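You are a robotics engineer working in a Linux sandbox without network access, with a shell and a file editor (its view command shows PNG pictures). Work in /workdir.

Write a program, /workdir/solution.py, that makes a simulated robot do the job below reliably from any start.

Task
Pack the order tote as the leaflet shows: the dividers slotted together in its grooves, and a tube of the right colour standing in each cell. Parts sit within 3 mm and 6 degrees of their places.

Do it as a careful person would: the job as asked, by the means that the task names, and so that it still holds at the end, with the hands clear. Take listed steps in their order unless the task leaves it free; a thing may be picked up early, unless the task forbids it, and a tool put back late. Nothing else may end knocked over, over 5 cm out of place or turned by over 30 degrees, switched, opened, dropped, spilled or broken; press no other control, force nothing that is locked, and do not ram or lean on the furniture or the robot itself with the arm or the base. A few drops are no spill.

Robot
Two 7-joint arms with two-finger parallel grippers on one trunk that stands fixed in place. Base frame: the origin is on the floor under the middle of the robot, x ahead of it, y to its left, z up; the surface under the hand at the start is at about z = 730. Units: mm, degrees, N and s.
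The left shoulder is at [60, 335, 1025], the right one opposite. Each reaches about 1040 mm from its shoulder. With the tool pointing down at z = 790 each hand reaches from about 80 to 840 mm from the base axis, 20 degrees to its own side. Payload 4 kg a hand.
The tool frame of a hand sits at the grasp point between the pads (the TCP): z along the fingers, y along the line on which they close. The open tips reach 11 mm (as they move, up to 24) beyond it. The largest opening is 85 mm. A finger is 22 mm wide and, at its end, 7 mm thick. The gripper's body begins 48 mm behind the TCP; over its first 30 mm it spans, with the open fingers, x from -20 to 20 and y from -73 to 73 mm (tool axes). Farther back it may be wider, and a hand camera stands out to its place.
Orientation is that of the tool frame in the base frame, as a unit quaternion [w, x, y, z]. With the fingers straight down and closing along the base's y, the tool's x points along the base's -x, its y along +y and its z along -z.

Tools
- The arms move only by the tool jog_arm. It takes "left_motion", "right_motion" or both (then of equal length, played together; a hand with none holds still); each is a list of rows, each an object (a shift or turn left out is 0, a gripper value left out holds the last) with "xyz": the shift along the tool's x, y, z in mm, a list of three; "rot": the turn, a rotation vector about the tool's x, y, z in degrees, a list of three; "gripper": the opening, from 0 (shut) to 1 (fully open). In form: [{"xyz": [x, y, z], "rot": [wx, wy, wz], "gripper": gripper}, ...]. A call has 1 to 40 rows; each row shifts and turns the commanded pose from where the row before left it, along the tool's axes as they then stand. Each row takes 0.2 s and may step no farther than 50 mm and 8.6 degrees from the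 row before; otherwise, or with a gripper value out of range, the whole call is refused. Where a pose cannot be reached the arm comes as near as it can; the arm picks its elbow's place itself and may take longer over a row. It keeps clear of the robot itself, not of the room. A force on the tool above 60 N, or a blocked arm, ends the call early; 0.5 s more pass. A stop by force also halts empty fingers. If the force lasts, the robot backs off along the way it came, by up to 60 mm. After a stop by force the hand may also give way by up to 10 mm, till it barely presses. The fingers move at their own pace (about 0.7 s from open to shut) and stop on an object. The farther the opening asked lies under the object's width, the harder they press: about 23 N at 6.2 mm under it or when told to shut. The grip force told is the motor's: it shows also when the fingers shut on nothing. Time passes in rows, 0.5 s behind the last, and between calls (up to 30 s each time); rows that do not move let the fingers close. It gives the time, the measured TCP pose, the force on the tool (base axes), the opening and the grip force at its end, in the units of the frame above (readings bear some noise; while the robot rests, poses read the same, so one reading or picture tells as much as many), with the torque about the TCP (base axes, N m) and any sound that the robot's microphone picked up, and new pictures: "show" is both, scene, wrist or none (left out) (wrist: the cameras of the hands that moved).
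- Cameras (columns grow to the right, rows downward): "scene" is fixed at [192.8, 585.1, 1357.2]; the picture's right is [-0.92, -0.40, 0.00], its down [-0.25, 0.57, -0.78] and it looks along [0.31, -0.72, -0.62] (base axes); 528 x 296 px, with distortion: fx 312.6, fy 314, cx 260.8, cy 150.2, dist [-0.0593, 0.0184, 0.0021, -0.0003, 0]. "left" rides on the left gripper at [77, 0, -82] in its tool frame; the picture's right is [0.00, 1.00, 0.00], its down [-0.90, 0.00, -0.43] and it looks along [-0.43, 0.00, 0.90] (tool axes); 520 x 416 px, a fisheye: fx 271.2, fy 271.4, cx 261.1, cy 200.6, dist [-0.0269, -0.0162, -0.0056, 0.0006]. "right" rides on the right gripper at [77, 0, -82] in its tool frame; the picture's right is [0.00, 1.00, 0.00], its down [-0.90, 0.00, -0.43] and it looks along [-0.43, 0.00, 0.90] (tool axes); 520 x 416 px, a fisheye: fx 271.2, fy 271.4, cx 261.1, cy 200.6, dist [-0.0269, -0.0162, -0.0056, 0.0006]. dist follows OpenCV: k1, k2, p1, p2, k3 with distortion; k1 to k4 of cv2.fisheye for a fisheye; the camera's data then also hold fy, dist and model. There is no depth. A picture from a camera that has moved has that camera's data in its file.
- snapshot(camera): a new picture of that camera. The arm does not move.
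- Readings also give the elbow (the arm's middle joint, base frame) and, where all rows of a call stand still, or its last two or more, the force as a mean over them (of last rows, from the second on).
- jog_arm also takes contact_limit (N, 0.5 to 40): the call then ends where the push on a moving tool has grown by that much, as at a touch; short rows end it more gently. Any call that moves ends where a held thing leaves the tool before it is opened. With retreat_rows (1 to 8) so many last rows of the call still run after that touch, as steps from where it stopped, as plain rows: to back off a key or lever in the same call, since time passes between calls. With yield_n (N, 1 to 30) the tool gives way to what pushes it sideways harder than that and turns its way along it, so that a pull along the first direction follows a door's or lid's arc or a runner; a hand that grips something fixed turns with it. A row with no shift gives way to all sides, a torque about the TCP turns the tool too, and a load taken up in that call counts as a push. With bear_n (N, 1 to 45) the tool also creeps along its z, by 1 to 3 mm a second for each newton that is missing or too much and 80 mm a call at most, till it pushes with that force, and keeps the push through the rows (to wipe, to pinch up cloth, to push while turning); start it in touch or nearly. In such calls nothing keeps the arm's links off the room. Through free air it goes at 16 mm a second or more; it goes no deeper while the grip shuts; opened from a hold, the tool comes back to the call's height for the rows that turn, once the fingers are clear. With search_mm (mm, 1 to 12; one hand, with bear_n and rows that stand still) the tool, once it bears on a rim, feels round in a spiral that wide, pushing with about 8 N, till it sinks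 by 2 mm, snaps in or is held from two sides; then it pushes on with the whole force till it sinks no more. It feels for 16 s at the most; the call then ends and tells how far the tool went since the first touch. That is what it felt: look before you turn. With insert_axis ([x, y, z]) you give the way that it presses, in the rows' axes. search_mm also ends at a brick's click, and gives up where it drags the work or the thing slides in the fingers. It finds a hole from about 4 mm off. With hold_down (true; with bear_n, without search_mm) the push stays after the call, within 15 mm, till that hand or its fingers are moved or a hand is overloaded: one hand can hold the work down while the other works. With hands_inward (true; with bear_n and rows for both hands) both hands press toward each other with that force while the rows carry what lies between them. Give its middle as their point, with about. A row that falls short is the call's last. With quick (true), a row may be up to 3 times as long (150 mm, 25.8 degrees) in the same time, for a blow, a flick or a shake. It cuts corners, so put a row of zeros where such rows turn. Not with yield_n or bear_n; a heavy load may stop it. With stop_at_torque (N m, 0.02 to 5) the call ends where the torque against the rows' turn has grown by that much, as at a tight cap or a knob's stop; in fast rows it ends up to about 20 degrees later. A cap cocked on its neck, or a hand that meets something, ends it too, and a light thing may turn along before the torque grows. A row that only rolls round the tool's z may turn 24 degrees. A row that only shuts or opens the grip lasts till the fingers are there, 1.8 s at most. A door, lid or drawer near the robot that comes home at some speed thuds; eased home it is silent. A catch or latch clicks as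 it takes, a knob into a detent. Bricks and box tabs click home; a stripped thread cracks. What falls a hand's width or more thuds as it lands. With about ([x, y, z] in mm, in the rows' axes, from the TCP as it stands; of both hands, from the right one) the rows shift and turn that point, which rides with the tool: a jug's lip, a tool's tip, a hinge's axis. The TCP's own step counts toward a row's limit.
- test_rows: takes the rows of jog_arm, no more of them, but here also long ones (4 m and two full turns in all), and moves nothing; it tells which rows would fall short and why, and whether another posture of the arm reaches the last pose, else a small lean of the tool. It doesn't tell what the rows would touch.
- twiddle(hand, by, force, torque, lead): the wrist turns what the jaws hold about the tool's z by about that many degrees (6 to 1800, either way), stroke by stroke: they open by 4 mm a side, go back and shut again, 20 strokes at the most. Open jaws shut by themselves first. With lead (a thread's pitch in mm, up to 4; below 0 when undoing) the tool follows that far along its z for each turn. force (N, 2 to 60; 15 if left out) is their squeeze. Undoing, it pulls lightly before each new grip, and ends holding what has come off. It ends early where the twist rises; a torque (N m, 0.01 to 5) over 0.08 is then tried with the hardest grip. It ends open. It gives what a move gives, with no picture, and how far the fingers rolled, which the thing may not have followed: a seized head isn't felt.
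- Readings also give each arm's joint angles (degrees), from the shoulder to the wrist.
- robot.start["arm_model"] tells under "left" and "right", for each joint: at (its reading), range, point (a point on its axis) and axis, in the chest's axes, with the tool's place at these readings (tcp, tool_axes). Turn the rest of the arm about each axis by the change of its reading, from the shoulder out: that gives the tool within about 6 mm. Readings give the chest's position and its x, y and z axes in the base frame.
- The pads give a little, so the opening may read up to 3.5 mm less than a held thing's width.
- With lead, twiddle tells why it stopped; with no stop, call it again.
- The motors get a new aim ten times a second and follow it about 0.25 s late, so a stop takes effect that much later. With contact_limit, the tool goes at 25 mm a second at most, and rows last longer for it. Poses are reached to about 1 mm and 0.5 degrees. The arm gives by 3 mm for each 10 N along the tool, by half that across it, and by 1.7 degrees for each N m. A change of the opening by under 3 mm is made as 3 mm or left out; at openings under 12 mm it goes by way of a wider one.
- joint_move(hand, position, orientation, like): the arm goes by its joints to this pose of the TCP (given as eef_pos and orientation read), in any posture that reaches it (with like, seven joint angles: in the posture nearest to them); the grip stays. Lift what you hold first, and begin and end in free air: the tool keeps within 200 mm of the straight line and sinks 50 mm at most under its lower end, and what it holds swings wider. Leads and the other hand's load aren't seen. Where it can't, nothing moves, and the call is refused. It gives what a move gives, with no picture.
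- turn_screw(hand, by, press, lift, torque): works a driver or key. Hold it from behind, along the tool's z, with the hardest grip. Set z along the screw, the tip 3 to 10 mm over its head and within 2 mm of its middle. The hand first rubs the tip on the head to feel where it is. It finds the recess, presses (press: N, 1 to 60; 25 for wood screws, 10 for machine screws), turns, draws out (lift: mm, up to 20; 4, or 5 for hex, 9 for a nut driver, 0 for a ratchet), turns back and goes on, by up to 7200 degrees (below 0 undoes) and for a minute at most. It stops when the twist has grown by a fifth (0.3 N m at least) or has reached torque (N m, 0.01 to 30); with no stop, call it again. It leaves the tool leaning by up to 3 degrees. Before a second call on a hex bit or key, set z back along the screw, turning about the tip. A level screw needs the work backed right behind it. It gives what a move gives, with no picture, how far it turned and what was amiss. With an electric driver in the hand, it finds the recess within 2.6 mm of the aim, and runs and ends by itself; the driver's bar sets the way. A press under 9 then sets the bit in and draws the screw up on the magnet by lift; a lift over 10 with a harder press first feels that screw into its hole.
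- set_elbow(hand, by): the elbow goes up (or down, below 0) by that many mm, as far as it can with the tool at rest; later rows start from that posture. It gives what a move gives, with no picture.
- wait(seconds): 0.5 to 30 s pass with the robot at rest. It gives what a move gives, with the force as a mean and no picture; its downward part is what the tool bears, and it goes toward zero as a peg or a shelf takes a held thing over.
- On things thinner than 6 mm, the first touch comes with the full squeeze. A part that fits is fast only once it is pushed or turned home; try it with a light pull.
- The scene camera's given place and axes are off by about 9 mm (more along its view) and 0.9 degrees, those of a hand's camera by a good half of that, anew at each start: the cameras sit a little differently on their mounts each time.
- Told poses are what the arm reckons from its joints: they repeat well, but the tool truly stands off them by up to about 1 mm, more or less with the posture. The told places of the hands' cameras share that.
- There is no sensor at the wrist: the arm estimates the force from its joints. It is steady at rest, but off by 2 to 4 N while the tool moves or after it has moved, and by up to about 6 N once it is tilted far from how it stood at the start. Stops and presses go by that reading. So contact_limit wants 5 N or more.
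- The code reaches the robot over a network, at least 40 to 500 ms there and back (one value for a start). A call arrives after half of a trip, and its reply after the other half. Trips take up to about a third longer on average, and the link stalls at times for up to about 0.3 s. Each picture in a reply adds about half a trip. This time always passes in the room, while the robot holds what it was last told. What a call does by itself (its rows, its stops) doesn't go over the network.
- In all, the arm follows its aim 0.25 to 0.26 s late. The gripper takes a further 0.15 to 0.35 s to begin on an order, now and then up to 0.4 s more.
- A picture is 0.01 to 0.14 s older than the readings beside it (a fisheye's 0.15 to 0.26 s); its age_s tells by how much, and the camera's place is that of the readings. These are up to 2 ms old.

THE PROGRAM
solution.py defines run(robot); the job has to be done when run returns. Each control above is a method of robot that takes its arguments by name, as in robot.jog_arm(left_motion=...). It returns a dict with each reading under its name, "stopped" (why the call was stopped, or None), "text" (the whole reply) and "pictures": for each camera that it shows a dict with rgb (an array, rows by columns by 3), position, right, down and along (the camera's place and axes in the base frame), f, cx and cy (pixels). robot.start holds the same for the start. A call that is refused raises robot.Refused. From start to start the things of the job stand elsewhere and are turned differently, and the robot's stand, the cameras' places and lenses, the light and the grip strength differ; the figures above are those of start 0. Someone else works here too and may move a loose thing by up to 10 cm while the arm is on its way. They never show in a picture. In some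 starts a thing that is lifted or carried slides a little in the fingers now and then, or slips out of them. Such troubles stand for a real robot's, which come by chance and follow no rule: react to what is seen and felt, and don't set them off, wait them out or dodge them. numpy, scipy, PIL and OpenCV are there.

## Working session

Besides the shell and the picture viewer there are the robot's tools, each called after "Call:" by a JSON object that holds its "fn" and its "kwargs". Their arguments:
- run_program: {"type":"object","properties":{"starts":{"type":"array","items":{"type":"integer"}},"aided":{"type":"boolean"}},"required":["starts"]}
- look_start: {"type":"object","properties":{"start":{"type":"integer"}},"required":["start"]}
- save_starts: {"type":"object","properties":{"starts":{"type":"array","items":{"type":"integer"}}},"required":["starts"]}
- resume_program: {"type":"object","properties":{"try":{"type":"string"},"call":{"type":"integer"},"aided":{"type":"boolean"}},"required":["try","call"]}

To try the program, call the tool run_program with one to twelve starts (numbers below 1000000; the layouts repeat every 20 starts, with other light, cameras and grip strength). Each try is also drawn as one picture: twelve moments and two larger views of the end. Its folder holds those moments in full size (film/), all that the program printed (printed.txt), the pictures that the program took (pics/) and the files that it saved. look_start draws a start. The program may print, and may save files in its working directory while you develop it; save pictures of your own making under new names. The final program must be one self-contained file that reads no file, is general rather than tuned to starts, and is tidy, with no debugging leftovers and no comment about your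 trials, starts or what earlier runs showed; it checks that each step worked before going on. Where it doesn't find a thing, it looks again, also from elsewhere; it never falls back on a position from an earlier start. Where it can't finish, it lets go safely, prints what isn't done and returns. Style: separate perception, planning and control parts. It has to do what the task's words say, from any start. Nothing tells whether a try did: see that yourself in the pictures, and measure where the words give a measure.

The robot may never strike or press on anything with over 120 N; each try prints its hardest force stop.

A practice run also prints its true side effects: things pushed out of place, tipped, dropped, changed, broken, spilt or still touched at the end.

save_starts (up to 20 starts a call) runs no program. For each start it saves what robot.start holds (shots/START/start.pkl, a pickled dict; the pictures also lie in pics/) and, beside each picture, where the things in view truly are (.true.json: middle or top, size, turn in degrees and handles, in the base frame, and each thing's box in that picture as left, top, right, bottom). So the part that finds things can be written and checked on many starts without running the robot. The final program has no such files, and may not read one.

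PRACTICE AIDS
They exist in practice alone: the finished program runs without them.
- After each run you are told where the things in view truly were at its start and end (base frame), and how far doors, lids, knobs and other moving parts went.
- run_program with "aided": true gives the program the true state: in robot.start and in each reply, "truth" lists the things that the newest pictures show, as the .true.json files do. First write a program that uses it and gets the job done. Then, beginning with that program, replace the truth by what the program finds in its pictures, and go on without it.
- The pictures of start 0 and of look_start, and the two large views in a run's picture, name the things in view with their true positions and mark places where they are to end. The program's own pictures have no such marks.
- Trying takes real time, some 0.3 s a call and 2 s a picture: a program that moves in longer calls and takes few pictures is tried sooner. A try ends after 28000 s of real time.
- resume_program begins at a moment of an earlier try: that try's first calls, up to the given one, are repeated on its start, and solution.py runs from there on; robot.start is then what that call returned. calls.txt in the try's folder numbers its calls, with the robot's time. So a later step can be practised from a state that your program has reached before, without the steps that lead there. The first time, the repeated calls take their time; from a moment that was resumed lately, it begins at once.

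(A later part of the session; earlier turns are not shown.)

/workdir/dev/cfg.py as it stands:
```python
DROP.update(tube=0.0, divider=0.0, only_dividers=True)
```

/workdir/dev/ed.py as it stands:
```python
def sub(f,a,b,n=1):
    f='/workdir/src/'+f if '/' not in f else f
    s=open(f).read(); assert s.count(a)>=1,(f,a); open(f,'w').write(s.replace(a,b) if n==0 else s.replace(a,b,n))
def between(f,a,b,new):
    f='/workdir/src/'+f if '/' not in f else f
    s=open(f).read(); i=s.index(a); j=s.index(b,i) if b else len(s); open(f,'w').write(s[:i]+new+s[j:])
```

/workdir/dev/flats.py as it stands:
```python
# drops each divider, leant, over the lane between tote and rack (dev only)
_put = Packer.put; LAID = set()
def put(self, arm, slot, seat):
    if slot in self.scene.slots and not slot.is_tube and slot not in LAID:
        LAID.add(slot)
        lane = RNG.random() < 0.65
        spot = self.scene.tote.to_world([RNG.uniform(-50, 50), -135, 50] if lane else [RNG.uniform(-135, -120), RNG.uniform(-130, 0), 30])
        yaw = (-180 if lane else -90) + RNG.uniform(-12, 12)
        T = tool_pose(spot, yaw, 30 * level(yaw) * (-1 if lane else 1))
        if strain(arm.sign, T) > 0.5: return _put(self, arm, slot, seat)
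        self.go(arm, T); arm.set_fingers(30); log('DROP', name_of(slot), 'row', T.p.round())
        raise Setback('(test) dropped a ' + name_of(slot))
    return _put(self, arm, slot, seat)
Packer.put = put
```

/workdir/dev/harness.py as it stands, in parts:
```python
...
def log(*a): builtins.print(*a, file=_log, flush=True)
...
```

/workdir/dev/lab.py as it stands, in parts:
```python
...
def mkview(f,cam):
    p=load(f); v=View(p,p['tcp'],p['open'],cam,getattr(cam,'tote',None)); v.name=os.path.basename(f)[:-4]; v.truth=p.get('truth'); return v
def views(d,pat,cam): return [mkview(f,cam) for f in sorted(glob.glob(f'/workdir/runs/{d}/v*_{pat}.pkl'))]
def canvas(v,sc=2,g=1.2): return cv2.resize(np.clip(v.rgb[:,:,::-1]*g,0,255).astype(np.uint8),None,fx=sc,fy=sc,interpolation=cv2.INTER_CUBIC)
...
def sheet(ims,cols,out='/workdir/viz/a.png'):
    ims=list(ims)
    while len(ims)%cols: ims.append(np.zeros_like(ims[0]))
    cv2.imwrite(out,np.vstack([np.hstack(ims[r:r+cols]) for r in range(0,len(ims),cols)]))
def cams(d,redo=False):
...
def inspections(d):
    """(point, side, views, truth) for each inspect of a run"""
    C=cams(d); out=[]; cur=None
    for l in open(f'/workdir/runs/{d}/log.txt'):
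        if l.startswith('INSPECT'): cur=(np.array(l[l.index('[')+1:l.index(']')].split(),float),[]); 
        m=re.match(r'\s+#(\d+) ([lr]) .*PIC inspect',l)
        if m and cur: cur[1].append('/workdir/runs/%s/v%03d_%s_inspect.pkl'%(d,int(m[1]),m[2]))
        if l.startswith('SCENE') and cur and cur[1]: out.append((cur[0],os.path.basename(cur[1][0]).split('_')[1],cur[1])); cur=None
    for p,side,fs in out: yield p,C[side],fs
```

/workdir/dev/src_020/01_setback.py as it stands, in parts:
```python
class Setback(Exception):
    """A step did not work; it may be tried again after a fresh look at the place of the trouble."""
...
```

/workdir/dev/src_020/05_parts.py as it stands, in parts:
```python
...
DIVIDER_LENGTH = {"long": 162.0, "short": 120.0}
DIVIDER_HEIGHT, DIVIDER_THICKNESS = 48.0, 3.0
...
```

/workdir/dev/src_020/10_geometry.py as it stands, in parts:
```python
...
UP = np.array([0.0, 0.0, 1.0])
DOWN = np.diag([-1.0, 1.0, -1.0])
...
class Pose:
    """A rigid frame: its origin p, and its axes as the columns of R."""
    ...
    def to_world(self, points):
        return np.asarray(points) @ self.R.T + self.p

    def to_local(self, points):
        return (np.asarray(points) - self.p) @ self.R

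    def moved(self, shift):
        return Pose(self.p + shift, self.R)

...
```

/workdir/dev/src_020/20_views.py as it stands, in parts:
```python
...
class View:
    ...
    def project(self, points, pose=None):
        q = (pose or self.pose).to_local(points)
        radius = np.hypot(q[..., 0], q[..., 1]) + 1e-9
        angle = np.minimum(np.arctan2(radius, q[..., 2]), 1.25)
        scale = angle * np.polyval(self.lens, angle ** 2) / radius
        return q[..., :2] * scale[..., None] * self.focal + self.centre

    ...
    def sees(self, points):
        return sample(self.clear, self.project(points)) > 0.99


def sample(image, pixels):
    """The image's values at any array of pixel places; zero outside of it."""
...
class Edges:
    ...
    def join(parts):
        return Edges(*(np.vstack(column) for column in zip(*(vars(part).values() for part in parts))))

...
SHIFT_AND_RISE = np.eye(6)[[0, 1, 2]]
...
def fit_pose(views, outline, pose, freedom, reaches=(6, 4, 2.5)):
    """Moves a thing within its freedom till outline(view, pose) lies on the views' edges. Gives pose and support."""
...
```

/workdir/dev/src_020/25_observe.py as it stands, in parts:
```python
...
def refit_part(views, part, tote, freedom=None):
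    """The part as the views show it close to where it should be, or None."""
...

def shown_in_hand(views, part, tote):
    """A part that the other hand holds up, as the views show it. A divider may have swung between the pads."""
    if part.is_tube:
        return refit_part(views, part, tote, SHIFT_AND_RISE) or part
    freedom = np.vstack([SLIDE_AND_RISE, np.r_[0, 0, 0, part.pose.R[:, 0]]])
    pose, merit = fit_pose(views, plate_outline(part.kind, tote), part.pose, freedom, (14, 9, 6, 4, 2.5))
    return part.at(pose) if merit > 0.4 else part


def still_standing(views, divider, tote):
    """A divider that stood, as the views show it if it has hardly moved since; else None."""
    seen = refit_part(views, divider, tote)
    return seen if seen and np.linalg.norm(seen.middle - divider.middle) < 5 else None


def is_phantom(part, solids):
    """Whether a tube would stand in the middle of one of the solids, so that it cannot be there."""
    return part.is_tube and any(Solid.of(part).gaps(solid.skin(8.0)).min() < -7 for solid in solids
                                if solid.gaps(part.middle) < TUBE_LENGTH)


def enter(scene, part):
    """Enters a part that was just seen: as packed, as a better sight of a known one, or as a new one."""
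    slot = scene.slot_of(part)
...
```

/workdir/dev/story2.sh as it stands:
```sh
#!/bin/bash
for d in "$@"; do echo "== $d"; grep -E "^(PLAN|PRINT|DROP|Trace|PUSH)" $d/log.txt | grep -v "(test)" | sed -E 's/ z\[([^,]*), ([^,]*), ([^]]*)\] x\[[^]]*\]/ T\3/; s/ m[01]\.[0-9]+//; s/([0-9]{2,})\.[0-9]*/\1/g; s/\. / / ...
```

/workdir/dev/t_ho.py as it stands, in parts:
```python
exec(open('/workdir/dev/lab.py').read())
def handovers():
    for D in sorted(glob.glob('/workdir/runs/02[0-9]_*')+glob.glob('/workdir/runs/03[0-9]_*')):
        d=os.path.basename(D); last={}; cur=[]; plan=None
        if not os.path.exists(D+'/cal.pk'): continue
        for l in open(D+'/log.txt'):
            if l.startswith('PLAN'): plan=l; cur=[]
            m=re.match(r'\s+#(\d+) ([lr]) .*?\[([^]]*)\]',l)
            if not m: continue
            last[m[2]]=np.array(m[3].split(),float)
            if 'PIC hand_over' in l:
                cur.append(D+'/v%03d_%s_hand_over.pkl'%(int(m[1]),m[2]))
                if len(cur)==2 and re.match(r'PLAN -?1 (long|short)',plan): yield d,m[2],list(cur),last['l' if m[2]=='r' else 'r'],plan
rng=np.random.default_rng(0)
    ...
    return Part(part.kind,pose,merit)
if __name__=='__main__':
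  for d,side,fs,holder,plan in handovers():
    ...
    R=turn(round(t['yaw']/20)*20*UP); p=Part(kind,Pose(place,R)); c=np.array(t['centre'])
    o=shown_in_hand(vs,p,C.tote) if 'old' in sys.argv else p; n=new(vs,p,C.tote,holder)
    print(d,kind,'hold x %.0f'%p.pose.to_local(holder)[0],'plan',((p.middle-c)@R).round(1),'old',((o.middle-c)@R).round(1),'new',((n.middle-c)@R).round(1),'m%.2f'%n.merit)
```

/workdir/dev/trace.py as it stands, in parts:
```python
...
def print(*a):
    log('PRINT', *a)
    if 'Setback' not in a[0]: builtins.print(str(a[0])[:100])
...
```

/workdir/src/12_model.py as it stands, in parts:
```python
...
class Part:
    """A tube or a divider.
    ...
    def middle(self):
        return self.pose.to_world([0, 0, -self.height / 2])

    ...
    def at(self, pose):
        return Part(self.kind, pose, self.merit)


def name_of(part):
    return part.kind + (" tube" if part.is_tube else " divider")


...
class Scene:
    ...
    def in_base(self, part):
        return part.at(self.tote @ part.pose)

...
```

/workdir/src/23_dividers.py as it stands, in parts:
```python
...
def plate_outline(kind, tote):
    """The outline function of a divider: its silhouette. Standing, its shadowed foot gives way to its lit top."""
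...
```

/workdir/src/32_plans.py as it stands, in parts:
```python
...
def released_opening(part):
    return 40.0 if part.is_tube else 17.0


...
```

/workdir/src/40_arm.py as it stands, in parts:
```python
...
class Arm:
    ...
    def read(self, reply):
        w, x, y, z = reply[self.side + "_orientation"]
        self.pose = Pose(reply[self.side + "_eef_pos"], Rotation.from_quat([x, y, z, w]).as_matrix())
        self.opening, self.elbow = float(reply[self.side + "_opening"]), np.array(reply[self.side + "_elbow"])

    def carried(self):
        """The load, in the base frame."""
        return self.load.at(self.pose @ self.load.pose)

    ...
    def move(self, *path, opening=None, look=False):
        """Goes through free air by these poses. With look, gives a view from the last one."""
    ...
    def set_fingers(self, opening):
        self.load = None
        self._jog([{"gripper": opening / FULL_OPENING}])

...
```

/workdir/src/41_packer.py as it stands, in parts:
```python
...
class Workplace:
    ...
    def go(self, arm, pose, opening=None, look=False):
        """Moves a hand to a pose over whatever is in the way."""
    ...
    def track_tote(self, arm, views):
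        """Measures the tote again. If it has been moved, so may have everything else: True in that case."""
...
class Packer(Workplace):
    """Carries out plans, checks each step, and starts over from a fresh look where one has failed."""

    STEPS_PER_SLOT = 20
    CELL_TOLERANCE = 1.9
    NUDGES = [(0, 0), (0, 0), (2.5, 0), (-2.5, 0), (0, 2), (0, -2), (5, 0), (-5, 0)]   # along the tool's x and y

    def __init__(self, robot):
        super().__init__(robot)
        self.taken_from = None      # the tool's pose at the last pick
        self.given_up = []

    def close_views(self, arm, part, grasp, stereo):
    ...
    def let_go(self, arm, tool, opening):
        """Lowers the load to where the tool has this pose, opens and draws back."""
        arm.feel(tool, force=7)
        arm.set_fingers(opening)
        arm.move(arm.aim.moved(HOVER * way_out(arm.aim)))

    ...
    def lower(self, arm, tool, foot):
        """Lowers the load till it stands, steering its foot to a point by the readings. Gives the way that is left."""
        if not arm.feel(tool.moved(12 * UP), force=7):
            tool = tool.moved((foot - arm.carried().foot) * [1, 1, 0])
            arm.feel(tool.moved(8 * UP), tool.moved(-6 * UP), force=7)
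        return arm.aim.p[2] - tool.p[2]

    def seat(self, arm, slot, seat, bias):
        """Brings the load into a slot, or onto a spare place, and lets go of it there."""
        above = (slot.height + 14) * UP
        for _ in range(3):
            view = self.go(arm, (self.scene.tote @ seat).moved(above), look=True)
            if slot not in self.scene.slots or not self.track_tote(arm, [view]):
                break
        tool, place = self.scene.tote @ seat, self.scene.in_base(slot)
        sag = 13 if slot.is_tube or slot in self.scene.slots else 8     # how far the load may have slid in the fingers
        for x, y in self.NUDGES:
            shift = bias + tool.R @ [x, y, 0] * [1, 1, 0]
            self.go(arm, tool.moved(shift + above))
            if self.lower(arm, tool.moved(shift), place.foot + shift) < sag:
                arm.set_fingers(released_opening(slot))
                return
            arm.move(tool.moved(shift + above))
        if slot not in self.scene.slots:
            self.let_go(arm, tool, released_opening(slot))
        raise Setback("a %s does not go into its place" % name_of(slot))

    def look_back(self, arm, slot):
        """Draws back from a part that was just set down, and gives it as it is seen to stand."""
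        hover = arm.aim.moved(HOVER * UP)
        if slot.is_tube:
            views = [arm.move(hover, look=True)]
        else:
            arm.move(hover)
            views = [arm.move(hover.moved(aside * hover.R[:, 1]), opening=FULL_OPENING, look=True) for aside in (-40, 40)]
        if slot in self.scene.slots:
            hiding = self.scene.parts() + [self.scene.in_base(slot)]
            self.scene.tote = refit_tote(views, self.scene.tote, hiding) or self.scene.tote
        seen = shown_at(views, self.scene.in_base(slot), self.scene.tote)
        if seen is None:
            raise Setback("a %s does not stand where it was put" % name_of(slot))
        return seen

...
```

```bash
cd /workdir && sed -n 1,59p src/20_views.py; grep -n "def nudged" -A4 src/10_geometry.py; cat > dev/t_end.py <<'E'
exec(open('/workdir/dev/lab.py').read())
def seats(pat):
    for D in sorted(glob.glob('/workdir/runs/'+pat)):
        d=os.path.basename(D); plan=None; fresh=False
        if not os.path.exists(D+'/cal.pk'): continue
        for l in open(D+'/log.txt'):
            if l.startswith('PLAN'): plan=l; fresh=True
            m=re.match(r'\s+#(\d+) ([lr]) .*PIC seat',l)
            if m and fresh and re.match(r'PLAN -?1 (long|short)',plan):
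                fresh=False; yield d,m[2],D+'/v%03d_%s_seat.pkl'%(int(m[1]),m[2]),plan
def case(d,side,f,plan):
    v=mkview(f,cams(d)[side]); kind=plan.split()[2][:5].strip('[')
    t=[t for t in v.truth or [] if kind in t['name'] and np.linalg.norm(np.array(t['centre'])-v.tool.p)<70]
    if not t or t[0]['tilt']>3 or v.opening>5 or v.tool.R[2,2]>-0.99: return None
    c=v.tool.to_local(np.array(t[0]['centre'])); return v,kind,c
if __name__=='__main__':
    ims=[]
    for a in list(seats('02[0-6]_*')):
        if 'HO' not in a[3]: continue
        r=case(*a)
        if r is None: continue
        v,kind,c=r; e=v.tool.to_world([c[0]+DIVIDER_LENGTH[kind]/2,0,c[2]-24]); u=v.project(e).round().astype(int)
        if u[1]<45: continue
        im=np.clip(v.rgb[u[1]-45:u[1]+45,u[0]-18:u[0]+18,::-1]*1.2,0,255).astype(np.uint8); im=cv2.resize(im,None,fx=2.5,fy=2.5,interpolation=cv2.INTER_CUBIC); im[112,:12]=(0,0,255)
        cv2.putText(im,'%s %.0f'%(kind[0],c[0]),(2,14),0,.5,(0,255,255)); ims.append(im)
    sheet(ims,14)
E
rm -f viz/a.png; python3 dev/t_end.py
```

```text
# ----------------------------------------------------------------------------------------------
# Perception: views and edge fitting
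# ----------------------------------------------------------------------------------------------

BRIGHT = np.array([1.0, 1.0, 1.0]) / 3
BLUISH = np.array([-0.7, 0.0, 0.7])
LIT_CARD = np.array([0.6, 0.35, 0.05])
CARD = np.zeros(3)      # in place of a colour mix: go by the view's card map


def chroma(rgb):
    """Redness and yellowness, whatever the brightness."""
    red, green, blue = np.moveaxis(rgb + 2, -1, 0)
    total = red + green + blue
    return (red - green) / total, ((red + green) / 2 - blue) / total


def cap_colours(rgb):
    """For each cap colour, how surely each pixel has it."""
    a, b = chroma(cv2.GaussianBlur(rgb, (0, 0), 0.8))
    lit = ramp(rgb.max(-1), 25, 40)
    vivid = np.maximum(ramp(b, 0.19, 0.23), ramp(b, 0.085, 0.115) * ramp(rgb[..., 1], 155, 185))
    return {"red": lit * ramp(a - 0.5 * b, 0.025, 0.065),
            "blue": lit * ramp(-b, 0.07, 0.11),
            "green": lit * ramp(-a, 0.075, 0.105) * ramp(b + 0.22 * a, -0.003, 0.009),
            "yellow": lit * ramp(b - 2.8 * a, 0.025, 0.06) * ramp(a, -0.05, -0.025) * vivid}


def card_colour(rgb, on_tote):
    """How surely each pixel shows a divider: a brown that is more ochre than the wood, or any brown on the tote."""
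    red, green, blue = np.moveaxis(np.log(cv2.GaussianBlur(rgb, (0, 0), 0.7) + 2), -1, 0)
    warm, yellow = red - green, green - blue
    ochre = yellow + 0.5 * warm + 0.07 * green
    brown = (ramp(warm, 0.0, 0.07) * ramp(warm, 0.55, 0.45) * ramp(yellow, 0.12, 0.18) * ramp(yellow, 1.05, 0.9)
             * ramp(rgb.max(-1), 14, 22))

    def spread(image):
        return cv2.blur(cv2.blur(image, (121, 121)), (121, 121))

    usual = wood = min(np.median(np.append(ochre[brown > 0.5], 0.75)), 0.85)
    for _ in range(3):
        plain = brown * (ochre < wood + 0.05) * (1 - on_tote)
        wood = (spread(plain * ochre) + 0.02 * usual) / (spread(plain) + 0.02)
    return (brown * np.maximum(ramp(ochre - wood, 0.06, 0.15), on_tote)).astype(np.float32)


class HandCamera:
    """What is learnt about a hand's camera: its true place on the hand and its colour cast."""

    def __init__(self):
        self.mount = CAMERA
        self.gain = np.ones(3, np.float32)


class View:
    """A fisheye picture with the pose of the hand that took it."""

    def __init__(self, picture, tcp, opening, camera, tote=None):
        u, _, vt = np.linalg.svd(np.column_stack([picture["right"], picture["down"], picture["along"]]))
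84:def nudged(pose, change):
85-    """A pose shifted and turned about its own origin, both in base axes."""
86-    return Pose(pose.p + change[:3], turn(change[3:]) @ pose.R)
87-
88-
```

View /workdir/viz/a.png

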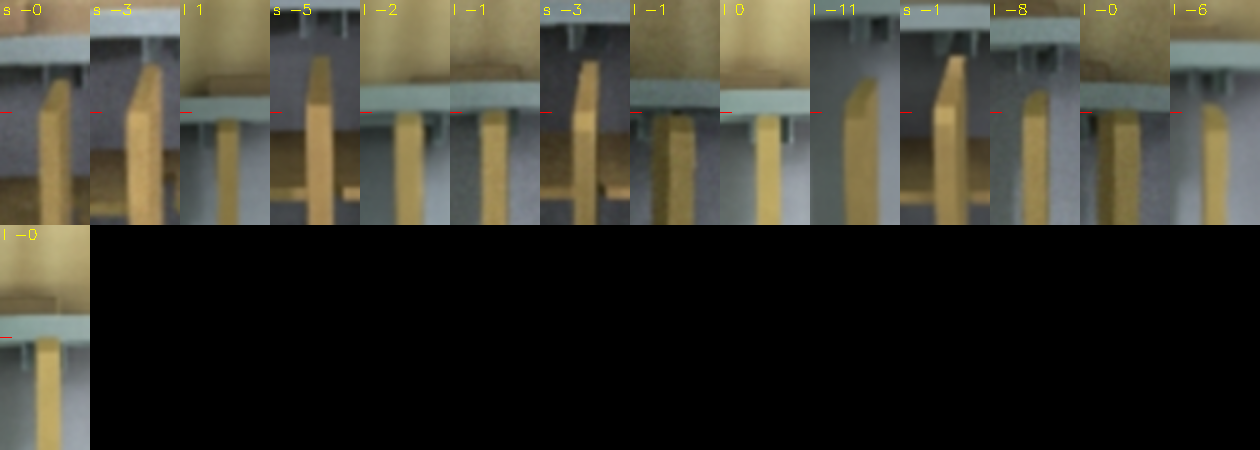

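```bash
cd /workdir && cat > dev/t_end2.py <<'E'
__name__='x'
exec(open('/workdir/dev/t_end.py').read())
def tip(view, divider):
    eye, half = divider.pose.to_local(view.pose.p), DIVIDER_LENGTH[divider.kind] / 2
    side, depth = np.sign(eye[0]), DIVIDER_HEIGHT * (abs(eye[0]) > half)
    shifts = np.arange(-14, 10, 0.2)
    spots = divider.pose.to_world([[(side * (half + shift), y, -depth) for y in np.linspace(-3, 3, 13)] for shift in shifts])
    plain = sample(view.card, view.project(spots)).max(1) < 0.5
    if plain[0] or not plain.any() or not view.sees(spots).all(): return None
    return side*shifts[plain.argmax()]
res={}
for a in list(seats('02[0-6]_*')):
    r=case(*a)
    if r is None: continue
    v,kind,c=r
    if abs(c[0])>14: continue
    p=Part(kind,v.tool@Pose([0,0,-4],DOWN)); s=tip(v,p)
    e=None if s is None else v.tool.to_local(p.pose.to_world([s,0,0]))[0]
    res.setdefault((kind,'HO' in a[3]),[]).append('None' if e is None else '%.1f/%.1f'%(e,c[0]))
    if e is not None: res.setdefault((kind,'err'),[]).append(e-c[0])
for k,v in res.items(): print(k,' '.join(v) if k[1]!='err' else (np.mean(v).round(2),np.std(v).round(2),np.abs(v).max().round(1),len(v)))
E
python3 dev/t_end2.py
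```

```text
('long', False) -0.0/1.3 -1.6/0.1 0.2/0.4 0.8/0.8 0.4/0.1 -0.2/-0.4 -0.0/-0.8 1.2/-0.0 1.4/0.9 1.4/-0.3 1.2/-0.1 -0.4/0.4 -0.4/0.2 -0.6/-0.5 -1.4/-1.2 -1.2/0.4 -1.2/0.2 0.6/0.7 0.8/1.0 -0.2/0.5 -0.2/-0.0 0.2/0.7 -0.0/-0.1 -0.4/-0.2 -0.4/-0.2 -0.4/-0.2 -0.0/-0.2 0.8/1.7 -0.6/-0.4 -1.4/-0.4 -0.2/1.6 1.8/1.5 1.0/1.0 3.8/4.5 0.2/0.5 1.2/1.8 -0.6/-0.2 -0.2/0.7 1.0/0.6 0.6/0.1 -0.2/-0.2 0.6/0.5 1.4/-0.4 1.8/0.1 -0.2/0.7 0.2/1.3 0.2/-0.1 0.8/0.4 1.0/0.1 -0.6/-0.4 1.0/1.2
('long', 'err') (np.float64(-0.04), np.float64(0.92), np.float64(3.3), 61)
('short', True) 1.8/-0.1 -1.2/-2.6 -4.4/-5.1 -1.8/-2.9 0.6/-1.4
('short', 'err') (np.float64(0.83), np.float64(0.78), np.float64(2.4), 44)
('long', True) -0.0/0.9 -3.0/-2.5 -0.4/-0.5 -1.2/-1.0 -0.2/0.3 -9.8/-11.1 -4.8/-8.1 -0.0/-0.1 -4.6/-6.4 -0.2/-0.0
('short', False) 1.2/1.4 1.2/1.1 -0.6/-0.5 1.0/0.6 2.6/2.0 2.0/0.6 1.4/0.2 1.0/0.0 0.8/-0.8 1.0/-0.6 2.2/0.9 2.2/1.2 1.6/1.5 0.6/0.9 3.4/1.0 2.0/-0.4 0.8/0.5 2.0/0.8 2.4/1.5 0.4/-0.8 2.2/0.7 2.2/0.8 0.6/-0.6 1.6/1.5 1.6/0.7 -0.2/0.1 2.2/0.3 2.4/1.0 0.6/0.6 -0.0/-0.6 -0.8/-0.6 -0.8/-0.5 0.2/0.2 -0.4/-0.7 0.6/-0.4 1.4/1.4 -2.2/-1.8 1.8/-0.1 -0.0/-0.2
```

```bash
cd /workdir && cat > /tmp/e.py <<'E'
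exec(open('/workdir/dev/ed.py').read())
between('25_observe.py','def shown_in_hand','def still_standing','''def shown_in_hand(views, part, tote):
    """A part that the other hand holds up, as the views show it. A divider may have swung between the pads."""
    if part.is_tube:
        return refit_part(views, part, tote, SHIFT_AND_RISE) or part
    along, across, up = part.pose.R.T
    freedom = np.array([np.r_[across, 0, 0, 0], np.r_[0, 0, 0, up], np.r_[0, 0, 0, along]])
    pose, merit = fit_pose(views, plate_outline(part.kind, tote), part.pose, freedom, (14, 9, 6, 4, 2.5))
    return part.at(pose) if merit > 0.3 else part


def shift_in_hand(view, divider):
    """How far a held divider clearly sits off along its length, going by the end under the hand's camera."""
    eye, half = divider.pose.to_local(view.pose.p), DIVIDER_LENGTH[divider.kind] / 2
    side, depth = np.sign(eye[0]), DIVIDER_HEIGHT * (abs(eye[0]) > half)    # of the corner that stands out
    shifts = np.arange(-12, 9, 0.2)
    spots = divider.pose.to_world([[(side * (half + shift), y, -depth) for y in range(-3, 4)] for shift in shifts])
    card = sample(view.card, view.project(spots)).max(1) > 0.5
    shift = min(shifts[:-1][card[:-1] & ~card[1:]], key=abs, default=0.0)
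    clear = view.sees(spots).all() and abs(shift) > 2.5
    return clear * side * (shift - 0.8 * np.sign(shift)) * divider.pose.R[:, 0]


''')
between('41_packer.py','    def seat(self','    def look_back','''    def line_up(self, arm, slot, seat):
        """Brings the load over its slot. Gives the shift that makes up for how it is seen to sit in the fingers."""
        for _ in range(3):
            view = self.go(arm, (self.scene.tote @ seat).moved((slot.height + self.HEADROOM) * UP), look=True)
            held = arm.carried()
            if not self.track_tote(arm, [view]):
                break
        return np.zeros(3) if slot.is_tube else -shift_in_hand(view, held)

    def seat(self, arm, slot, seat, bias):
        """Brings the load into a slot, or onto a spare place, and lets go of it there."""
        spare, above = slot not in self.scene.slots, (slot.height + self.HEADROOM) * UP
        bias = bias if spare else bias + self.line_up(arm, slot, seat)
        tool, place = self.scene.tote @ seat, self.scene.in_base(slot)
        sag = 8 if spare and not slot.is_tube else 13       # how far the load may have slid in the fingers
        for x, y in self.NUDGES:
            shift = bias + tool.R @ [x, y, 0] * [1, 1, 0]
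            self.go(arm, tool.moved(shift + above))
            left = self.lower(arm, tool.moved(shift), place.foot + shift)
            if left < sag:
                arm.set_fingers(released_opening(slot))
                return
            arm.move(tool.moved(shift + above))
            if not (spare or slot.is_tube) and left < slot.height - 6:
                break       # with one end in, it has swung in the fingers and would jam
        if spare:
            self.let_go(arm, tool, released_opening(slot))
        raise Setback("a %s does not go into its place" % name_of(slot))

''')
sub('41_packer.py','''    STEPS_PER_SLOT = 20
''','''    STEPS_PER_SLOT = 30
    HEADROOM = 14.0         # of a part's foot over where its top belongs, before it is lowered
''')
E
python3 /tmp/e.py; cat > dev/t_end2.py <<'E'
__name__='x'
exec(open('/workdir/dev/t_end.py').read())
res={}
for a in list(seats(sys.argv[1])):
    d,side,f,plan=a; v=mkview(f,cams(d)[side]); kind=plan.split()[2][:5].strip('[')
    if 'grip [0. 0. 4.]' not in plan and 'HO' not in plan or v.opening>5 or v.tool.R[2,2]>-0.99: continue
    r=case(*a) if v.truth else None
    s=shift_in_hand(v,Part(kind,v.tool@Pose([0,0,-4],DOWN)))@v.tool.R[:,0]
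    res.setdefault((kind,'HO' in plan),[]).append('.' if s==0 and (r is None or abs(r[2][0])<2.5) else ' %s:%.1f/%s '%(d[:3]+d[9:],s,r and '%.1f'%r[2][0]))
for k,v in res.items(): print(k,''.join(v))
E
python3 dev/t_end2.py '0[12][0-9]_*'; sed -i "s/o=shown_in_hand(vs,p,C.tote) if 'old' in sys.argv else p; n=new(vs,p,C.tote,holder)/o=p; n=shown_in_hand(vs,p,C.tote)/; s/'old',((o.middle-c)@R).round(1),//" dev/t_ho.py; python3 dev/t_ho.py | cut -d' ' -f2,6- | tr '\n' ';'
```

```text
('long', False) ........................................................................................... 024511:2.8/4.5 ..................
('short', False) .......... 012102:2.0/None .......... 012106:2.4/None ............................................................... 021503:2.2/1.0 .........................
('short', True) ........ 020403:0.0/-2.6  020413:-3.8/-5.1  024510:0.0/-2.9 .
('long', True) .... 020418:-2.6/-2.5 ... 025518:-9.2/-11.1  026510:-4.4/-8.1 . 026513:-4.0/-6.4 .
tilt;short plan [-0.9  6.3  0. ] new [-0.9  1.   0. ] m1.00;short plan [-0.8 -0.7  0. ] new [-0.8  0.6  0. ] m1.00;long plan [ 0.  -2.9 -1. ] new [-0.1 -0.8 -0.9] m1.00;short plan [-2.1 -2.9 -1. ] new [-2.1  0.1 -1. ] m1.00;long plan [ 1.1 -5.6 -2. ] new [ 1.1  0.1 -2. ] m1.00;long plan [-0.5  1.5  2. ] new [-0.5  0.1  2.1] m1.00;short plan [-1.   7.6  0. ] new [-1.   0.2  0. ] m1.00;short plan [-2.  -0.8  0. ] new [-2.  -0.3  0. ] m1.00;long plan [ 1.9 -3.5  2. ] new [ 1.9 -0.3  2. ] m1.00;short plan [-1.1  2.8  0. ] new [-1.1  2.8  0. ] m1.00;long plan [ 1.  -5.9 -1. ] new [ 1.  -1.1 -1. ] m1.00;short plan [ 1.  -6.9 -1. ] new [ 1.   0.1 -1. ] m1.00;long plan [ 0.3 -1.2  1. ] new [0.3 0.9 1. ] m1.00;long plan [-1.2  2.5  1. ] new [-1.2 -0.2  1. ] m1.00;long plan [-1.3  2.3 -1. ] new [-1.3 -1.5 -1. ] m1.00;long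 plan [3.1 3.1 1. ] new [3.1 0.3 1. ] m1.00;short plan [ 0.8 -2.3 -1. ] new [ 0.8  0.6 -1. ] m1.00;short plan [1.  2.5 1. ] new [1.  0.5 1. ] m1.00;long plan [ 0.2 -2.4  1. ] new [ 0.2 -1.4  1.1] m1.00;long plan [-3.2  0.1  0. ] new [-3.2 -0.4  0.1] m1.00;long plan [-1. -2.  2.] new [-1.   0.1  2. ] m1.00;long plan [ 1.2 -2.7 -1. ] new [ 1.2  0.4 -1. ] m1.00;long plan [-2. -6.  0.] new [-2.  -0.6  0. ] m1.00;short plan [ 1.  -2.7 -1. ] new [ 1.  -0.6 -1. ] m1.00;long plan [ 2.2 -2.8 -1. ] new [ 2.2  0.1 -1. ] m1.00;long plan [ 0.  -2.3  0. ] new [-0.  -0.9  0. ] m1.00;long plan [-1.1 -2.8 -1. ] new [-1.1 -0.9 -1. ] m1.00;long plan [ 1.3 -2.2 -1. ] new [ 1.3  0.2 -1. ] m1.00;short plan [-1.   1.4 -2. ] new [-1.   0.2 -2. ] m1.00;
```

```bash
cd /workdir && cat > /tmp/e.py <<'E'
exec(open('/workdir/dev/ed.py').read())
sub('25_observe.py','''    shift = min(shifts[:-1][card[:-1] & ~card[1:]], key=abs, default=0.0)
''','''    shift = min(shifts[:-1][card[:-1] & ~card[1:]] - 0.5, key=abs, default=0.0)     # blur lengthens it a little
''')
sub('25_observe.py','(shift - 0.8 * np.sign(shift))','(shift - 0.5 * np.sign(shift))')
E
python3 /tmp/e.py; cat >> dev/trace.py <<'E'
_shift_in_hand = shift_in_hand
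def shift_in_hand(*a):
    r = _shift_in_hand(*a)
    if r.any(): log('PUSH shift', r.round(1))
    return r
_slide = Packer.slide
def slide(self, push): log('PUSH', push.sign, push.part.middle.round(), push.shift.round()); return _slide(self, push)
Packer.slide = slide
E
dev/build.sh dev/trace.py dev/drops.py dev/cfg.py dev/flats.py
```

```text
2359 solution.py
```

Call:
{"fn": "run_program", "kwargs": {"starts": [511,513,516,510], "aided": true}}

```text
start 511: the program ran to its end; ended at 1883 s after 762 calls; force stops 0; side effects: none; picture: runs/027_start511/film.png
truly, at the start (base frame, mm): long divider middle [460.0, -175.0, 763.0], turned -90.0 degrees; long divider middle [595.0, -175.0, 763.0], turned -90.0 degrees; short divider middle [415.0, -175.0, 763.0], turned -90.0 degrees; short divider middle [505.0, -175.0, 763.0], turned -90.0 degrees; short divider middle [550.0, -175.0, 763.0], turned -90.0 degrees; red capped tube middle [610.0, 375.0, 777.0], turned -42.0 degrees; red capped tube middle [470.0, 376.0, 777.0], turned -55.0 degrees; blue capped tube middle [469.0, 238.0, 777.0], turned -34.0 degrees; green capped tube middle [469.0, 306.0, 777.0], turned -77.0 degrees; yellow capped tube middle [542.0, 239.0, 777.0], turned -70.0 degrees; red capped tube middle [540.0, 310.0, 777.0], turned -91.0 degrees; blue capped tube middle [612.0, 240.0, 777.0], turned -108.0 degrees; blue capped tube middle [610.0, 309.0, 777.0], turned -73.0 degrees; yellow capped tube middle [400.0, 374.0, 777.0], turned -118.0 degrees; yellow capped tube middle [540.0, 374.0, 777.0], turned -69.0 degrees; red capped tube middle [399.0, 240.0, 777.0], turned -67.0 degrees
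truly, at the end (base frame, mm): long divider middle [568.0, 82.0, 767.0], turned -89.0 degrees; long divider middle [526.0, 82.0, 767.0], turned 91.0 degrees; short divider middle [547.0, 82.0, 767.0], turned -179.0 degrees; short divider middle [546.0, 124.0, 767.0], turned 1.0 degrees; short divider middle [547.0, 40.0, 767.0], turned 1.0 degrees; red capped tube middle [613.0, 381.0, 777.0], turned -41.0 degrees; red capped tube middle [473.0, 382.0, 777.0], turned -55.0 degrees; blue capped tube middle [473.0, 244.0, 777.0], turned -33.0 degrees; green capped tube middle [472.0, 312.0, 777.0], turned -77.0 degrees; yellow capped tube middle [546.0, 246.0, 777.0], turned -70.0 degrees; red capped tube middle [544.0, 316.0, 777.0], turned -90.0 degrees; blue capped tube middle [616.0, 247.0, 777.0], turned -108.0 degrees; blue capped tube middle [614.0, 316.0, 777.0], turned -73.0 degrees; yellow capped tube middle [403.0, 380.0, 777.0], turned -117.0 degrees; yellow capped tube middle [543.0, 381.0, 777.0], turned -68.0 degrees; red capped tube middle [403.0, 246.0, 777.0], turned -66.0 degrees
The tote is packed.

start 513: the program ran to its end; ended at 813 s after 358 calls; force stops 0; side effects: none; picture: runs/027_start513/film.png
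truly, at the start (base frame, mm): long divider middle [360.0, -225.0, 763.0], turned -90.0 degrees; long divider middle [495.0, -225.0, 763.0], turned -90.0 degrees; short divider middle [315.0, -225.0, 763.0], turned -90.0 degrees; short divider middle [405.0, -225.0, 763.0], turned -90.0 degrees; short divider middle [450.0, -225.0, 763.0], turned -90.0 degrees; red capped tube middle [613.0, 278.0, 768.0], turned 84.0 degrees; red capped tube middle [370.0, 326.0, 777.0], turned -55.0 degrees; blue capped tube middle [369.0, 188.0, 777.0], turned -34.0 degrees; green capped tube middle [369.0, 256.0, 777.0], turned -77.0 degrees; yellow capped tube middle [432.0, 158.0, 777.0], turned 46.0 degrees; red capped tube middle [440.0, 259.0, 777.0], turned -91.0 degrees; blue capped tube middle [512.0, 190.0, 777.0], turned -108.0 degrees; blue capped tube middle [510.0, 259.0, 777.0], turned -73.0 degrees; yellow capped tube middle [300.0, 324.0, 777.0], turned -118.0 degrees; yellow capped tube middle [440.0, 324.0, 777.0], turned -69.0 degrees; red capped tube middle [299.0, 190.0, 777.0], turned -67.0 degrees
truly, at the end (base frame, mm): long divider middle [463.0, 26.0, 767.0], turned -90.0 degrees; long divider middle [421.0, 26.0, 767.0], turned -90.0 degrees; short divider middle [441.0, 26.0, 767.0], turned 0.0 degrees; short divider middle [441.0, 67.0, 767.0], turned 0.0 degrees; short divider middle [442.0, -16.0, 767.0], turned 0.0 degrees; red capped tube middle [613.0, 278.0, 768.0], turned 84.0 degrees; red capped tube middle [370.0, 326.0, 777.0], turned -55.0 degrees; blue capped tube middle [370.0, 188.0, 777.0], turned -34.0 degrees; green capped tube middle [369.0, 256.0, 777.0], turned -77.0 degrees; yellow capped tube middle [432.0, 158.0,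 777.0], turned 46.0 degrees; red capped tube middle [440.0, 259.0, 777.0], turned -91.0 degrees; blue capped tube middle [512.0, 190.0, 777.0], turned -108.0 degrees; blue capped tube middle [510.0, 259.0, 777.0], turned -73.0 degrees; yellow capped tube middle [300.0, 324.0, 777.0], turned -118.0 degrees; yellow capped tube middle [440.0, 324.0, 777.0], turned -69.0 degrees; red capped tube middle [299.0, 190.0, 777.0], turned -67.0 degrees
The tote is packed.

start 516: the program ran to its end; ended at 815 s after 379 calls; force stops 0; side effects: none; picture: runs/027_start516/film.png
truly, at the start (base frame, mm): long divider middle [360.0, -375.0, 763.0], turned -90.0 degrees; long divider middle [495.0, -375.0, 763.0], turned -90.0 degrees; short divider middle [315.0, -375.0, 763.0], turned -90.0 degrees; short divider middle [405.0, -375.0, 763.0], turned -90.0 degrees; short divider middle [450.0, -375.0, 763.0], turned -90.0 degrees; red capped tube middle [619.0, 201.0, 768.0], turned 99.0 degrees; red capped tube middle [370.0, 176.0, 777.0], turned -55.0 degrees; blue capped tube middle [369.0, 38.0, 777.0], turned -34.0 degrees; green capped tube middle [369.0, 106.0, 777.0], turned -77.0 degrees; yellow capped tube middle [442.0, 39.0, 777.0], turned -70.0 degrees; red capped tube middle [440.0, 110.0, 777.0], turned -91.0 degrees; blue capped tube middle [512.0, 40.0, 777.0], turned -108.0 degrees; blue capped tube middle [510.0, 109.0, 777.0], turned -73.0 degrees; yellow capped tube middle [300.0, 174.0, 777.0], turned -118.0 degrees; yellow capped tube middle [440.0, 174.0, 777.0], turned -69.0 degrees; red capped tube middle [299.0, 40.0, 777.0], turned -67.0 degrees
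truly, at the end (base frame, mm): long divider middle [419.0, -125.0, 767.0], turned -90.0 degrees; long divider middle [461.0, -125.0, 767.0], turned -90.0 degrees; short divider middle [441.0, -125.0, 767.0], turned 0.0 degrees; short divider middle [441.0, -83.0, 767.0], turned 0.0 degrees; short divider middle [440.0, -167.0, 767.0], turned 180.0 degrees; red capped tube middle [619.0, 201.0, 768.0], turned 99.0 degrees; red capped tube middle [370.0, 176.0, 777.0], turned -55.0 degrees; blue capped tube middle [369.0, 38.0, 777.0], turned -34.0 degrees; green capped tube middle [369.0, 106.0, 777.0], turned -77.0 degrees; yellow capped tube middle [442.0, 39.0, 777.0], turned -70.0 degrees; red capped tube middle [440.0, 110.0, 777.0], turned -91.0 degrees; blue capped tube middle [512.0, 40.0, 777.0], turned -108.0 degrees; blue capped tube middle [510.0, 109.0, 777.0], turned -73.0 degrees; yellow capped tube middle [300.0, 174.0, 777.0], turned -118.0 degrees; yellow capped tube middle [440.0, 174.0, 777.0], turned -69.0 degrees; red capped tube middle [299.0, 40.0, 777.0], turned -67.0 degrees
The tote is packed.

start 510: the program ran to its end; ended at 2710 s after 1183 calls; force stops 0; side effects: none; picture: runs/027_start510/film.png
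truly, at the start (base frame, mm): long divider middle [410.0, -325.0, 763.0], turned -90.0 degrees; long divider middle [545.0, -325.0, 763.0], turned -90.0 degrees; short divider middle [365.0, -325.0, 763.0], turned -90.0 degrees; short divider middle [455.0, -325.0, 763.0], turned -90.0 degrees; short divider middle [500.0, -325.0, 763.0], turned -90.0 degrees; red capped tube middle [560.0, 225.0, 777.0], turned -42.0 degrees; red capped tube middle [420.0, 226.0, 777.0], turned -55.0 degrees; blue capped tube middle [419.0, 88.0, 777.0], turned -34.0 degrees; green capped tube middle [419.0, 156.0, 777.0], turned -77.0 degrees; yellow capped tube middle [492.0, 89.0, 777.0], turned -70.0 degrees; red capped tube middle [490.0, 160.0, 777.0], turned -91.0 degrees; blue capped tube middle [562.0, 90.0, 777.0], turned -108.0 degrees; blue capped tube middle [560.0, 159.0, 777.0], turned -73.0 degrees; yellow capped tube middle [350.0, 224.0, 777.0], turned -118.0 degrees; yellow capped tube middle [490.0, 224.0, 777.0], turned -69.0 degrees; red capped tube middle [349.0, 90.0, 777.0], turned -67.0 degrees
truly, at the end (base frame, mm): long divider middle [511.0, -75.0, 767.0], turned -90.0 degrees; long divider middle [469.0, -75.0, 767.0], turned 90.0 degrees; short divider middle [490.0, -117.0, 767.0], turned -180.0 degrees; short divider middle [490.0, -33.0, 767.0], turned 0.0 degrees; short divider middle [490.0, -75.0, 767.0], turned 180.0 degrees; red capped tube middle [560.0, 225.0, 777.0], turned -42.0 degrees; red capped tube middle [420.0, 226.0, 777.0], turned -55.0 degrees; blue capped tube middle [420.0, 88.0, 777.0], turned -34.0 degrees; green capped tube middle [419.0, 157.0, 777.0], turned -77.0 degrees; yellow capped tube middle [492.0,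 90.0, 777.0], turned -70.0 degrees; red capped tube middle [490.0, 160.0, 777.0], turned -91.0 degrees; blue capped tube middle [562.0, 90.0, 777.0], turned -108.0 degrees; blue capped tube middle [560.0, 160.0, 777.0], turned -73.0 degrees; yellow capped tube middle [350.0, 224.0, 777.0], turned -118.0 degrees; yellow capped tube middle [490.0, 225.0, 777.0], turned -69.0 degrees; red capped tube middle [349.0, 90.0, 777.0], turned -67.0 degrees
The tote is packed.
```

```bash
cd /workdir && rm -rf dev/src_027 && cp -r src dev/src_027 && W=3000 dev/story2.sh runs/027_start510 runs/027_start511
```

```text
== runs/027_start510
-1 long[545 -325 763 ]->[21 0 -2] ;DROP long;-1 long[410 -325 763 ]->[21 0 -2] ;PUSH -1 [475 -185 747] [-50 -0 0];-1 long[428 -197 746] T0.24->[79 -250 -40] grip [-74 -14 -21] ;!slipr;-1 long[434 -203 746] T0.17->[79 -250 -40] grip [-38 -16 -21] ;-1 long[545 -323 752] T0.0->[-21 0 -2] grip [-79 13 -24] HO;-1 short[500 -325 763 ]->[0 42 -2] ;DROP short;-1 short[454 -325 763 ]->[0 42 -2] ;-1 short[365 -325 763 ]->[0 0 -2] ;DROP short;PUSH -1 [467 -187 751] [-50 -0 0];-1 short[425 -197 740] T0.0->[-92 -250 -40] grip [46 20 -24] ;-1 short[422 -326 752] T0.0->[0 0 -2] grip [-46 -18 -24] HO;!does not go into its place.;!does not stand where it was put.;-1 short[364 -183 763 ]->[0 0 -2] ;!is not where it was.;-1 short[364 -183 763 ]->[0 0 -2] ;2 !does not go into its place.;-1 short[365 -327 772] T1.0->[0 0 -2] ;2 !does not go into its place.;-1 short[366 -327 763 ]->[0 0 -2] ;!is not where it was.;-1 short[367 -327 776] T0.94->[0 0 -2] ;!is caught.;-1 short[367 -327 773] T1.0->[0 0 -2] ;2 !does not go into its place.;-1 short[365 -327 763 ]->[0 0 -2] ;!is not where it was.;-1 short[386 -327 754] T0.21->[0 0 -2] grip [25 -14 -24] HO;-1 short[383 -327 752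] T0.0->[0 -42 -2] grip [-59 -13 -24] HO;PUSH shift [4.4 -0 0 ];!The tote is packed.;

== runs/027_start511
-1 long[594 -175 763 ]->[21 0 -2] ;DROP long;-1 long[459 -175 763 ]->[21 0 -2] ;-1 long[442 -27 763] T0.95->[-21 0 -2] grip [-21 0 4] ;!the fingers missed a long.;-1 long[450 -24 740] T0.0->[43 -250 -40] grip [-56 20 -24] ;-1 long[606 -175 752] T0.0->[-21 0 -2] grip [-79 -13 -24] HO;-1 short[549 -174 763 ]->[0 42 -2] ;DROP short;-1 short[504 -175 763 ]->[0 42 -2] ;-1 short[413 -174 763 ]->[0 0 -2] ;DROP short;-1 short[493 -37 746] T0.3->[0 0 -2] grip [54 14 -24] HO;!the fingers missed a short.;PUSH -1 [517 -50 740] [-48 14 0];-1 short[461 -30 740] T0.0->[-103 -250 -40] grip [54 20 -24] ;-1 short[467 -167 752] T0.0->[0 0 -2] grip [-46 -18 -24] HO;!slipr;!stopped in;-1 short[466 -167 752] T0.0->[0 0 -2] grip [-46 -18 -24] HO;!the fingers missed a short.;-1 short[473 -167 752] T0.0->[0 0 -2] grip [46 -18 -24] HO;!slipr;!stopped in;-1 short[474 -167 752] T0.0->[0 0 -2] grip [46 -18 -24] HO;-1 short[480 -31 740] T0.0->[-91 -250 -40] grip [54 20 -24] ;-1 short[479 -168 752] T0.0->[0 -42 -2] grip [-46 -18 -24] HO;!slipr;-1 short[374 131 740] T0.0->[-161 -250 -40] grip [-46 20 -24] ;!the fingers missed a short.;-1 short[375 134 740] T0.0->[-161 -250 -40] grip [-46 20 -24] ;!slipr;!stopped in;-1 short[377 138 740] T0.0->[-161 -250 -40] grip [46 20 -24] ;-1 short[411 -169 752] T0.0->[0 -42 -2] grip [-46 -18 -24] HO;DROP short;PUSH -1 [457 29 746] [1 -50 0];-1 short[450 -13 740] T0.0->[-115 -250 -40] grip [-46 20 -24] ;!slipr;!stopped in;-1 short[475 -168 752] T0.0->[0 -42 -2] grip [-46 -18 -24] HO;!The tote is packed.;
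```

```bash
cd /workdir && n=$(grep -n "^PLAN -1 short\[ 42[0-9].*HO" runs/027_start510/log.txt | head -1 | cut -d: -f1); tail -n +$((n-12)) runs/027_start510/log.txt | head -150 | sed -E 's/ J \[[^]]*\] E \[[^]]*\]//; s/ +/ /g' | grep -vE "inspect|set_elbow" | cut -c1-200 | awk '/^ #/ && !/STOP|PIC/ {next} {print}' | head -60
```

```text
INSPECT [ 422. -371. 857.]
ODD short[ 422.1 -326.1 752.5] z[-1.0, 0.01, 0.0] x[0.01, 1.0, 0.0] m0.92 || TRUE short[ 422. -326. 755.] t90 y90; short[ 422. -324. 752.] t90 y89
SCENE filled 3 missing ['short'] loose 13
PLAN -1 short[ 422.1 -326.1 752.5] z[-1.0, 0.01, 0.0] x[0.01, 1.0, 0.0] m0.92 -> short [ 0. 0. -2.] open 59 grip [-46. -18. -24.] HO [420. -75.3 960. ]
 #352 r t812 [ 421.3 -371.8 855.1] y-90 o59.2 F [-1. 1. 1.] PIC pick 
REFIT pick short[ 422.1 -326.1 752.5] z[-1.0, 0.01, 0.0] x[0.01, 1.0, 0.0] m0.92 => [-0.2 1.2 0. ] m0.66
 #355 r t817 [ 422.2 -371.5 770. ] y-91 o59.2 F [0. 2. 2.] STOP row 11 (right hand): the force on the tool changed by as much as was asked; the
 #364 l t837 [ 419.1 -35.6 1047.6] y180 o85.1 F [-1. 1. 0.] PIC hand_over 
 #365 l t838 [ 420.5 -115.6 1049. ] y180 o85.1 F [0. 2. 0.] PIC hand_over 
 #379 l t870 [491.8 -74.5 857.2] y0 o5.9 F [-1. -0. -0.] PIC seat 
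 #381 l t873 [491.9 -75.8 840.5] y-0 o5.9 F [-1. 0. 3.] STOP row 6 (left hand): the force on the tool changed by as much as was asked; the c
 #384 l t877 [490.8 -75.6 840.2] y-0 o5.9 F [-0. -2. 1.] STOP row 6 (left hand): the force on the tool changed by as much as was asked; the c
 #387 l t881 [487.7 -75.5 843.6] y-0 o5.9 F [-1. 1. 2.] STOP row 5 (left hand): the force on the tool changed by as much as was asked; the c
 #390 l t885 [492.4 -75.9 840.9] y-0 o5.9 F [-2. -0. 1.] STOP row 5 (left hand): the force on the tool changed by as much as was asked; the c
 #393 l t888 [490.7 -73.9 842.5] y-0 o5.9 F [-0. 2. 0.] STOP row 5 (left hand): the force on the tool changed by as much as was asked; the c
 #396 l t892 [491.2 -77.9 842.3] y-0 o5.9 F [-2. -2. 0.] STOP row 5 (left hand): the force on the tool changed by as much as was asked; the c
 #399 l t896 [486.4 -75.8 844. ] y-0 o5.9 F [-1. -0. 1.] STOP row 5 (left hand): the force on the tool changed by as much as was asked; the c
 #402 l t900 [495.5 -75.2 844.4] y-0 o5.9 F [-2. 2. 2.] STOP row 5 (left hand): the force on the tool changed by as much as was asked; the c
PRINT Setback: a short divider does not go into its place.
 #407 l t910 [ 365.5 -184.6 790.6] y90 o5.9 F [-0. 0. 2.] STOP row 6 (left hand): the force on the tool changed by as much as was asked; the c
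 #410 l t914 [ 406.2 -184.6 874.2] y90 o84.7 F [-0. -1. -0.] PIC put 
 #411 l t916 [ 325.5 -184.2 876.2] y90 o84.7 F [-3. -0. -1.] PIC put 
REFIT put short[ 364.8 -183.1 763. ] m0.66 => None
PRINT Setback: a short divider does not stand where it was put.
INSPECT [491. -75. 793.]
ODD || TRUE 
SCENE filled 3 missing ['short', 'short'] loose 12
INSPECT [492. -76. 793.]
ODD || TRUE 
SCENE filled 3 missing ['short', 'short'] loose 12
INSPECT [632. -76. 793.]
ODD || TRUE 
SCENE filled 3 missing ['short', 'short'] loose 12
INSPECT [342. -76. 793.]
ODD || TRUE 
SCENE filled 3 missing ['short'] loose 13
INSPECT [472. 164. 793.]
ODD || TRUE 
SCENE filled 3 missing ['short'] loose 13
INSPECT [ 471. -316. 793.]
ODD || TRUE 
SCENE filled 3 missing ['short'] loose 13
INSPECT [602. 164. 793.]
ODD || TRUE 
SCENE filled 3 missing ['short'] loose 13
INSPECT [ 601. -316. 793.]
```

```bash
cd /workdir && awk 'length>120 {print FILENAME": "FNR": "$0}' src/*.py; python3 -m pyflakes --version 2>/dev/null; python3 -m pycodestyle --version 2>/dev/null; cat src/10_geometry.py | head -30
```

```text
src/12_model.py: 235:         return [Solid(self.tote @ slot.pose @ Pose([side * (DIVIDER_LENGTH[slot.kind] / 2 - 1), 0, -DIVIDER_HEIGHT / 2]),
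src/32_plans.py: 57:         if all(each[:, 2].min() >= lowest for each in swept) and all(clearance(each, solids) > margin for each in swept):
src/32_plans.py: 97:                    for x in (0, *offsets, *np.negative(offsets)) for lean, depth in ((0, 8), (-12, 8), (12, 8), (0, 0))],
src/32_plans.py: 147:     return [(1.5 + abs(roll) / 40, grasp_around(-TUBE_LENGTH / 2 * UP, level(down + roll), flip * UP, 0, 6, TUBE_LENGTH, gap))
src/41_packer.py: 31:         return arm.move(*plan_route(arm.sign, arm.aim, pose, points, self.obstacles(arm), lowest), opening=opening, look=look)
src/41_packer.py: 89:                 self.scene.leaflet = read_leaflet(views, self.scene.tote.p[2] - RIM_OVER_TABLE) if len(views) > 1 else None
src/41_packer.py: 145:         return [self.go(arm, hover.moved(aside * tool.R[:, 1]), opening=FULL_OPENING if stereo else grasp.opening, look=True)
src/41_packer.py: 165:         arm.load = part.at(meant.moved([(arm.pose.to_local(part.pose.p) - meant.p)[0], 0, 0]))   # the pads centre it along y
src/41_packer.py: 243:             views = [arm.move(hover.moved(aside * hover.R[:, 1]), opening=FULL_OPENING, look=True) for aside in (-40, 40)]
# ----------------------------------------------------------------------------------------------
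# Geometry
# ----------------------------------------------------------------------------------------------

UP = np.array([0.0, 0.0, 1.0])
DOWN = np.diag([-1.0, 1.0, -1.0])


def unit(v):
    v = np.asarray(v, float)
    return v / (np.linalg.norm(v, axis=-1, keepdims=True) + 1e-12)


def ramp(value, low, high):
    return np.clip((value - low) / (high - low), 0, 1)


def turn(vector):
    """Rotation matrix of a rotation vector in degrees."""
    return Rotation.from_rotvec(vector, degrees=True).as_matrix()


def turn_vector(matrix):
    return Rotation.from_matrix(matrix).as_rotvec(degrees=True)


def wrap(angle, period=360.0):
    return (angle + period / 2) % period - period / 2
```

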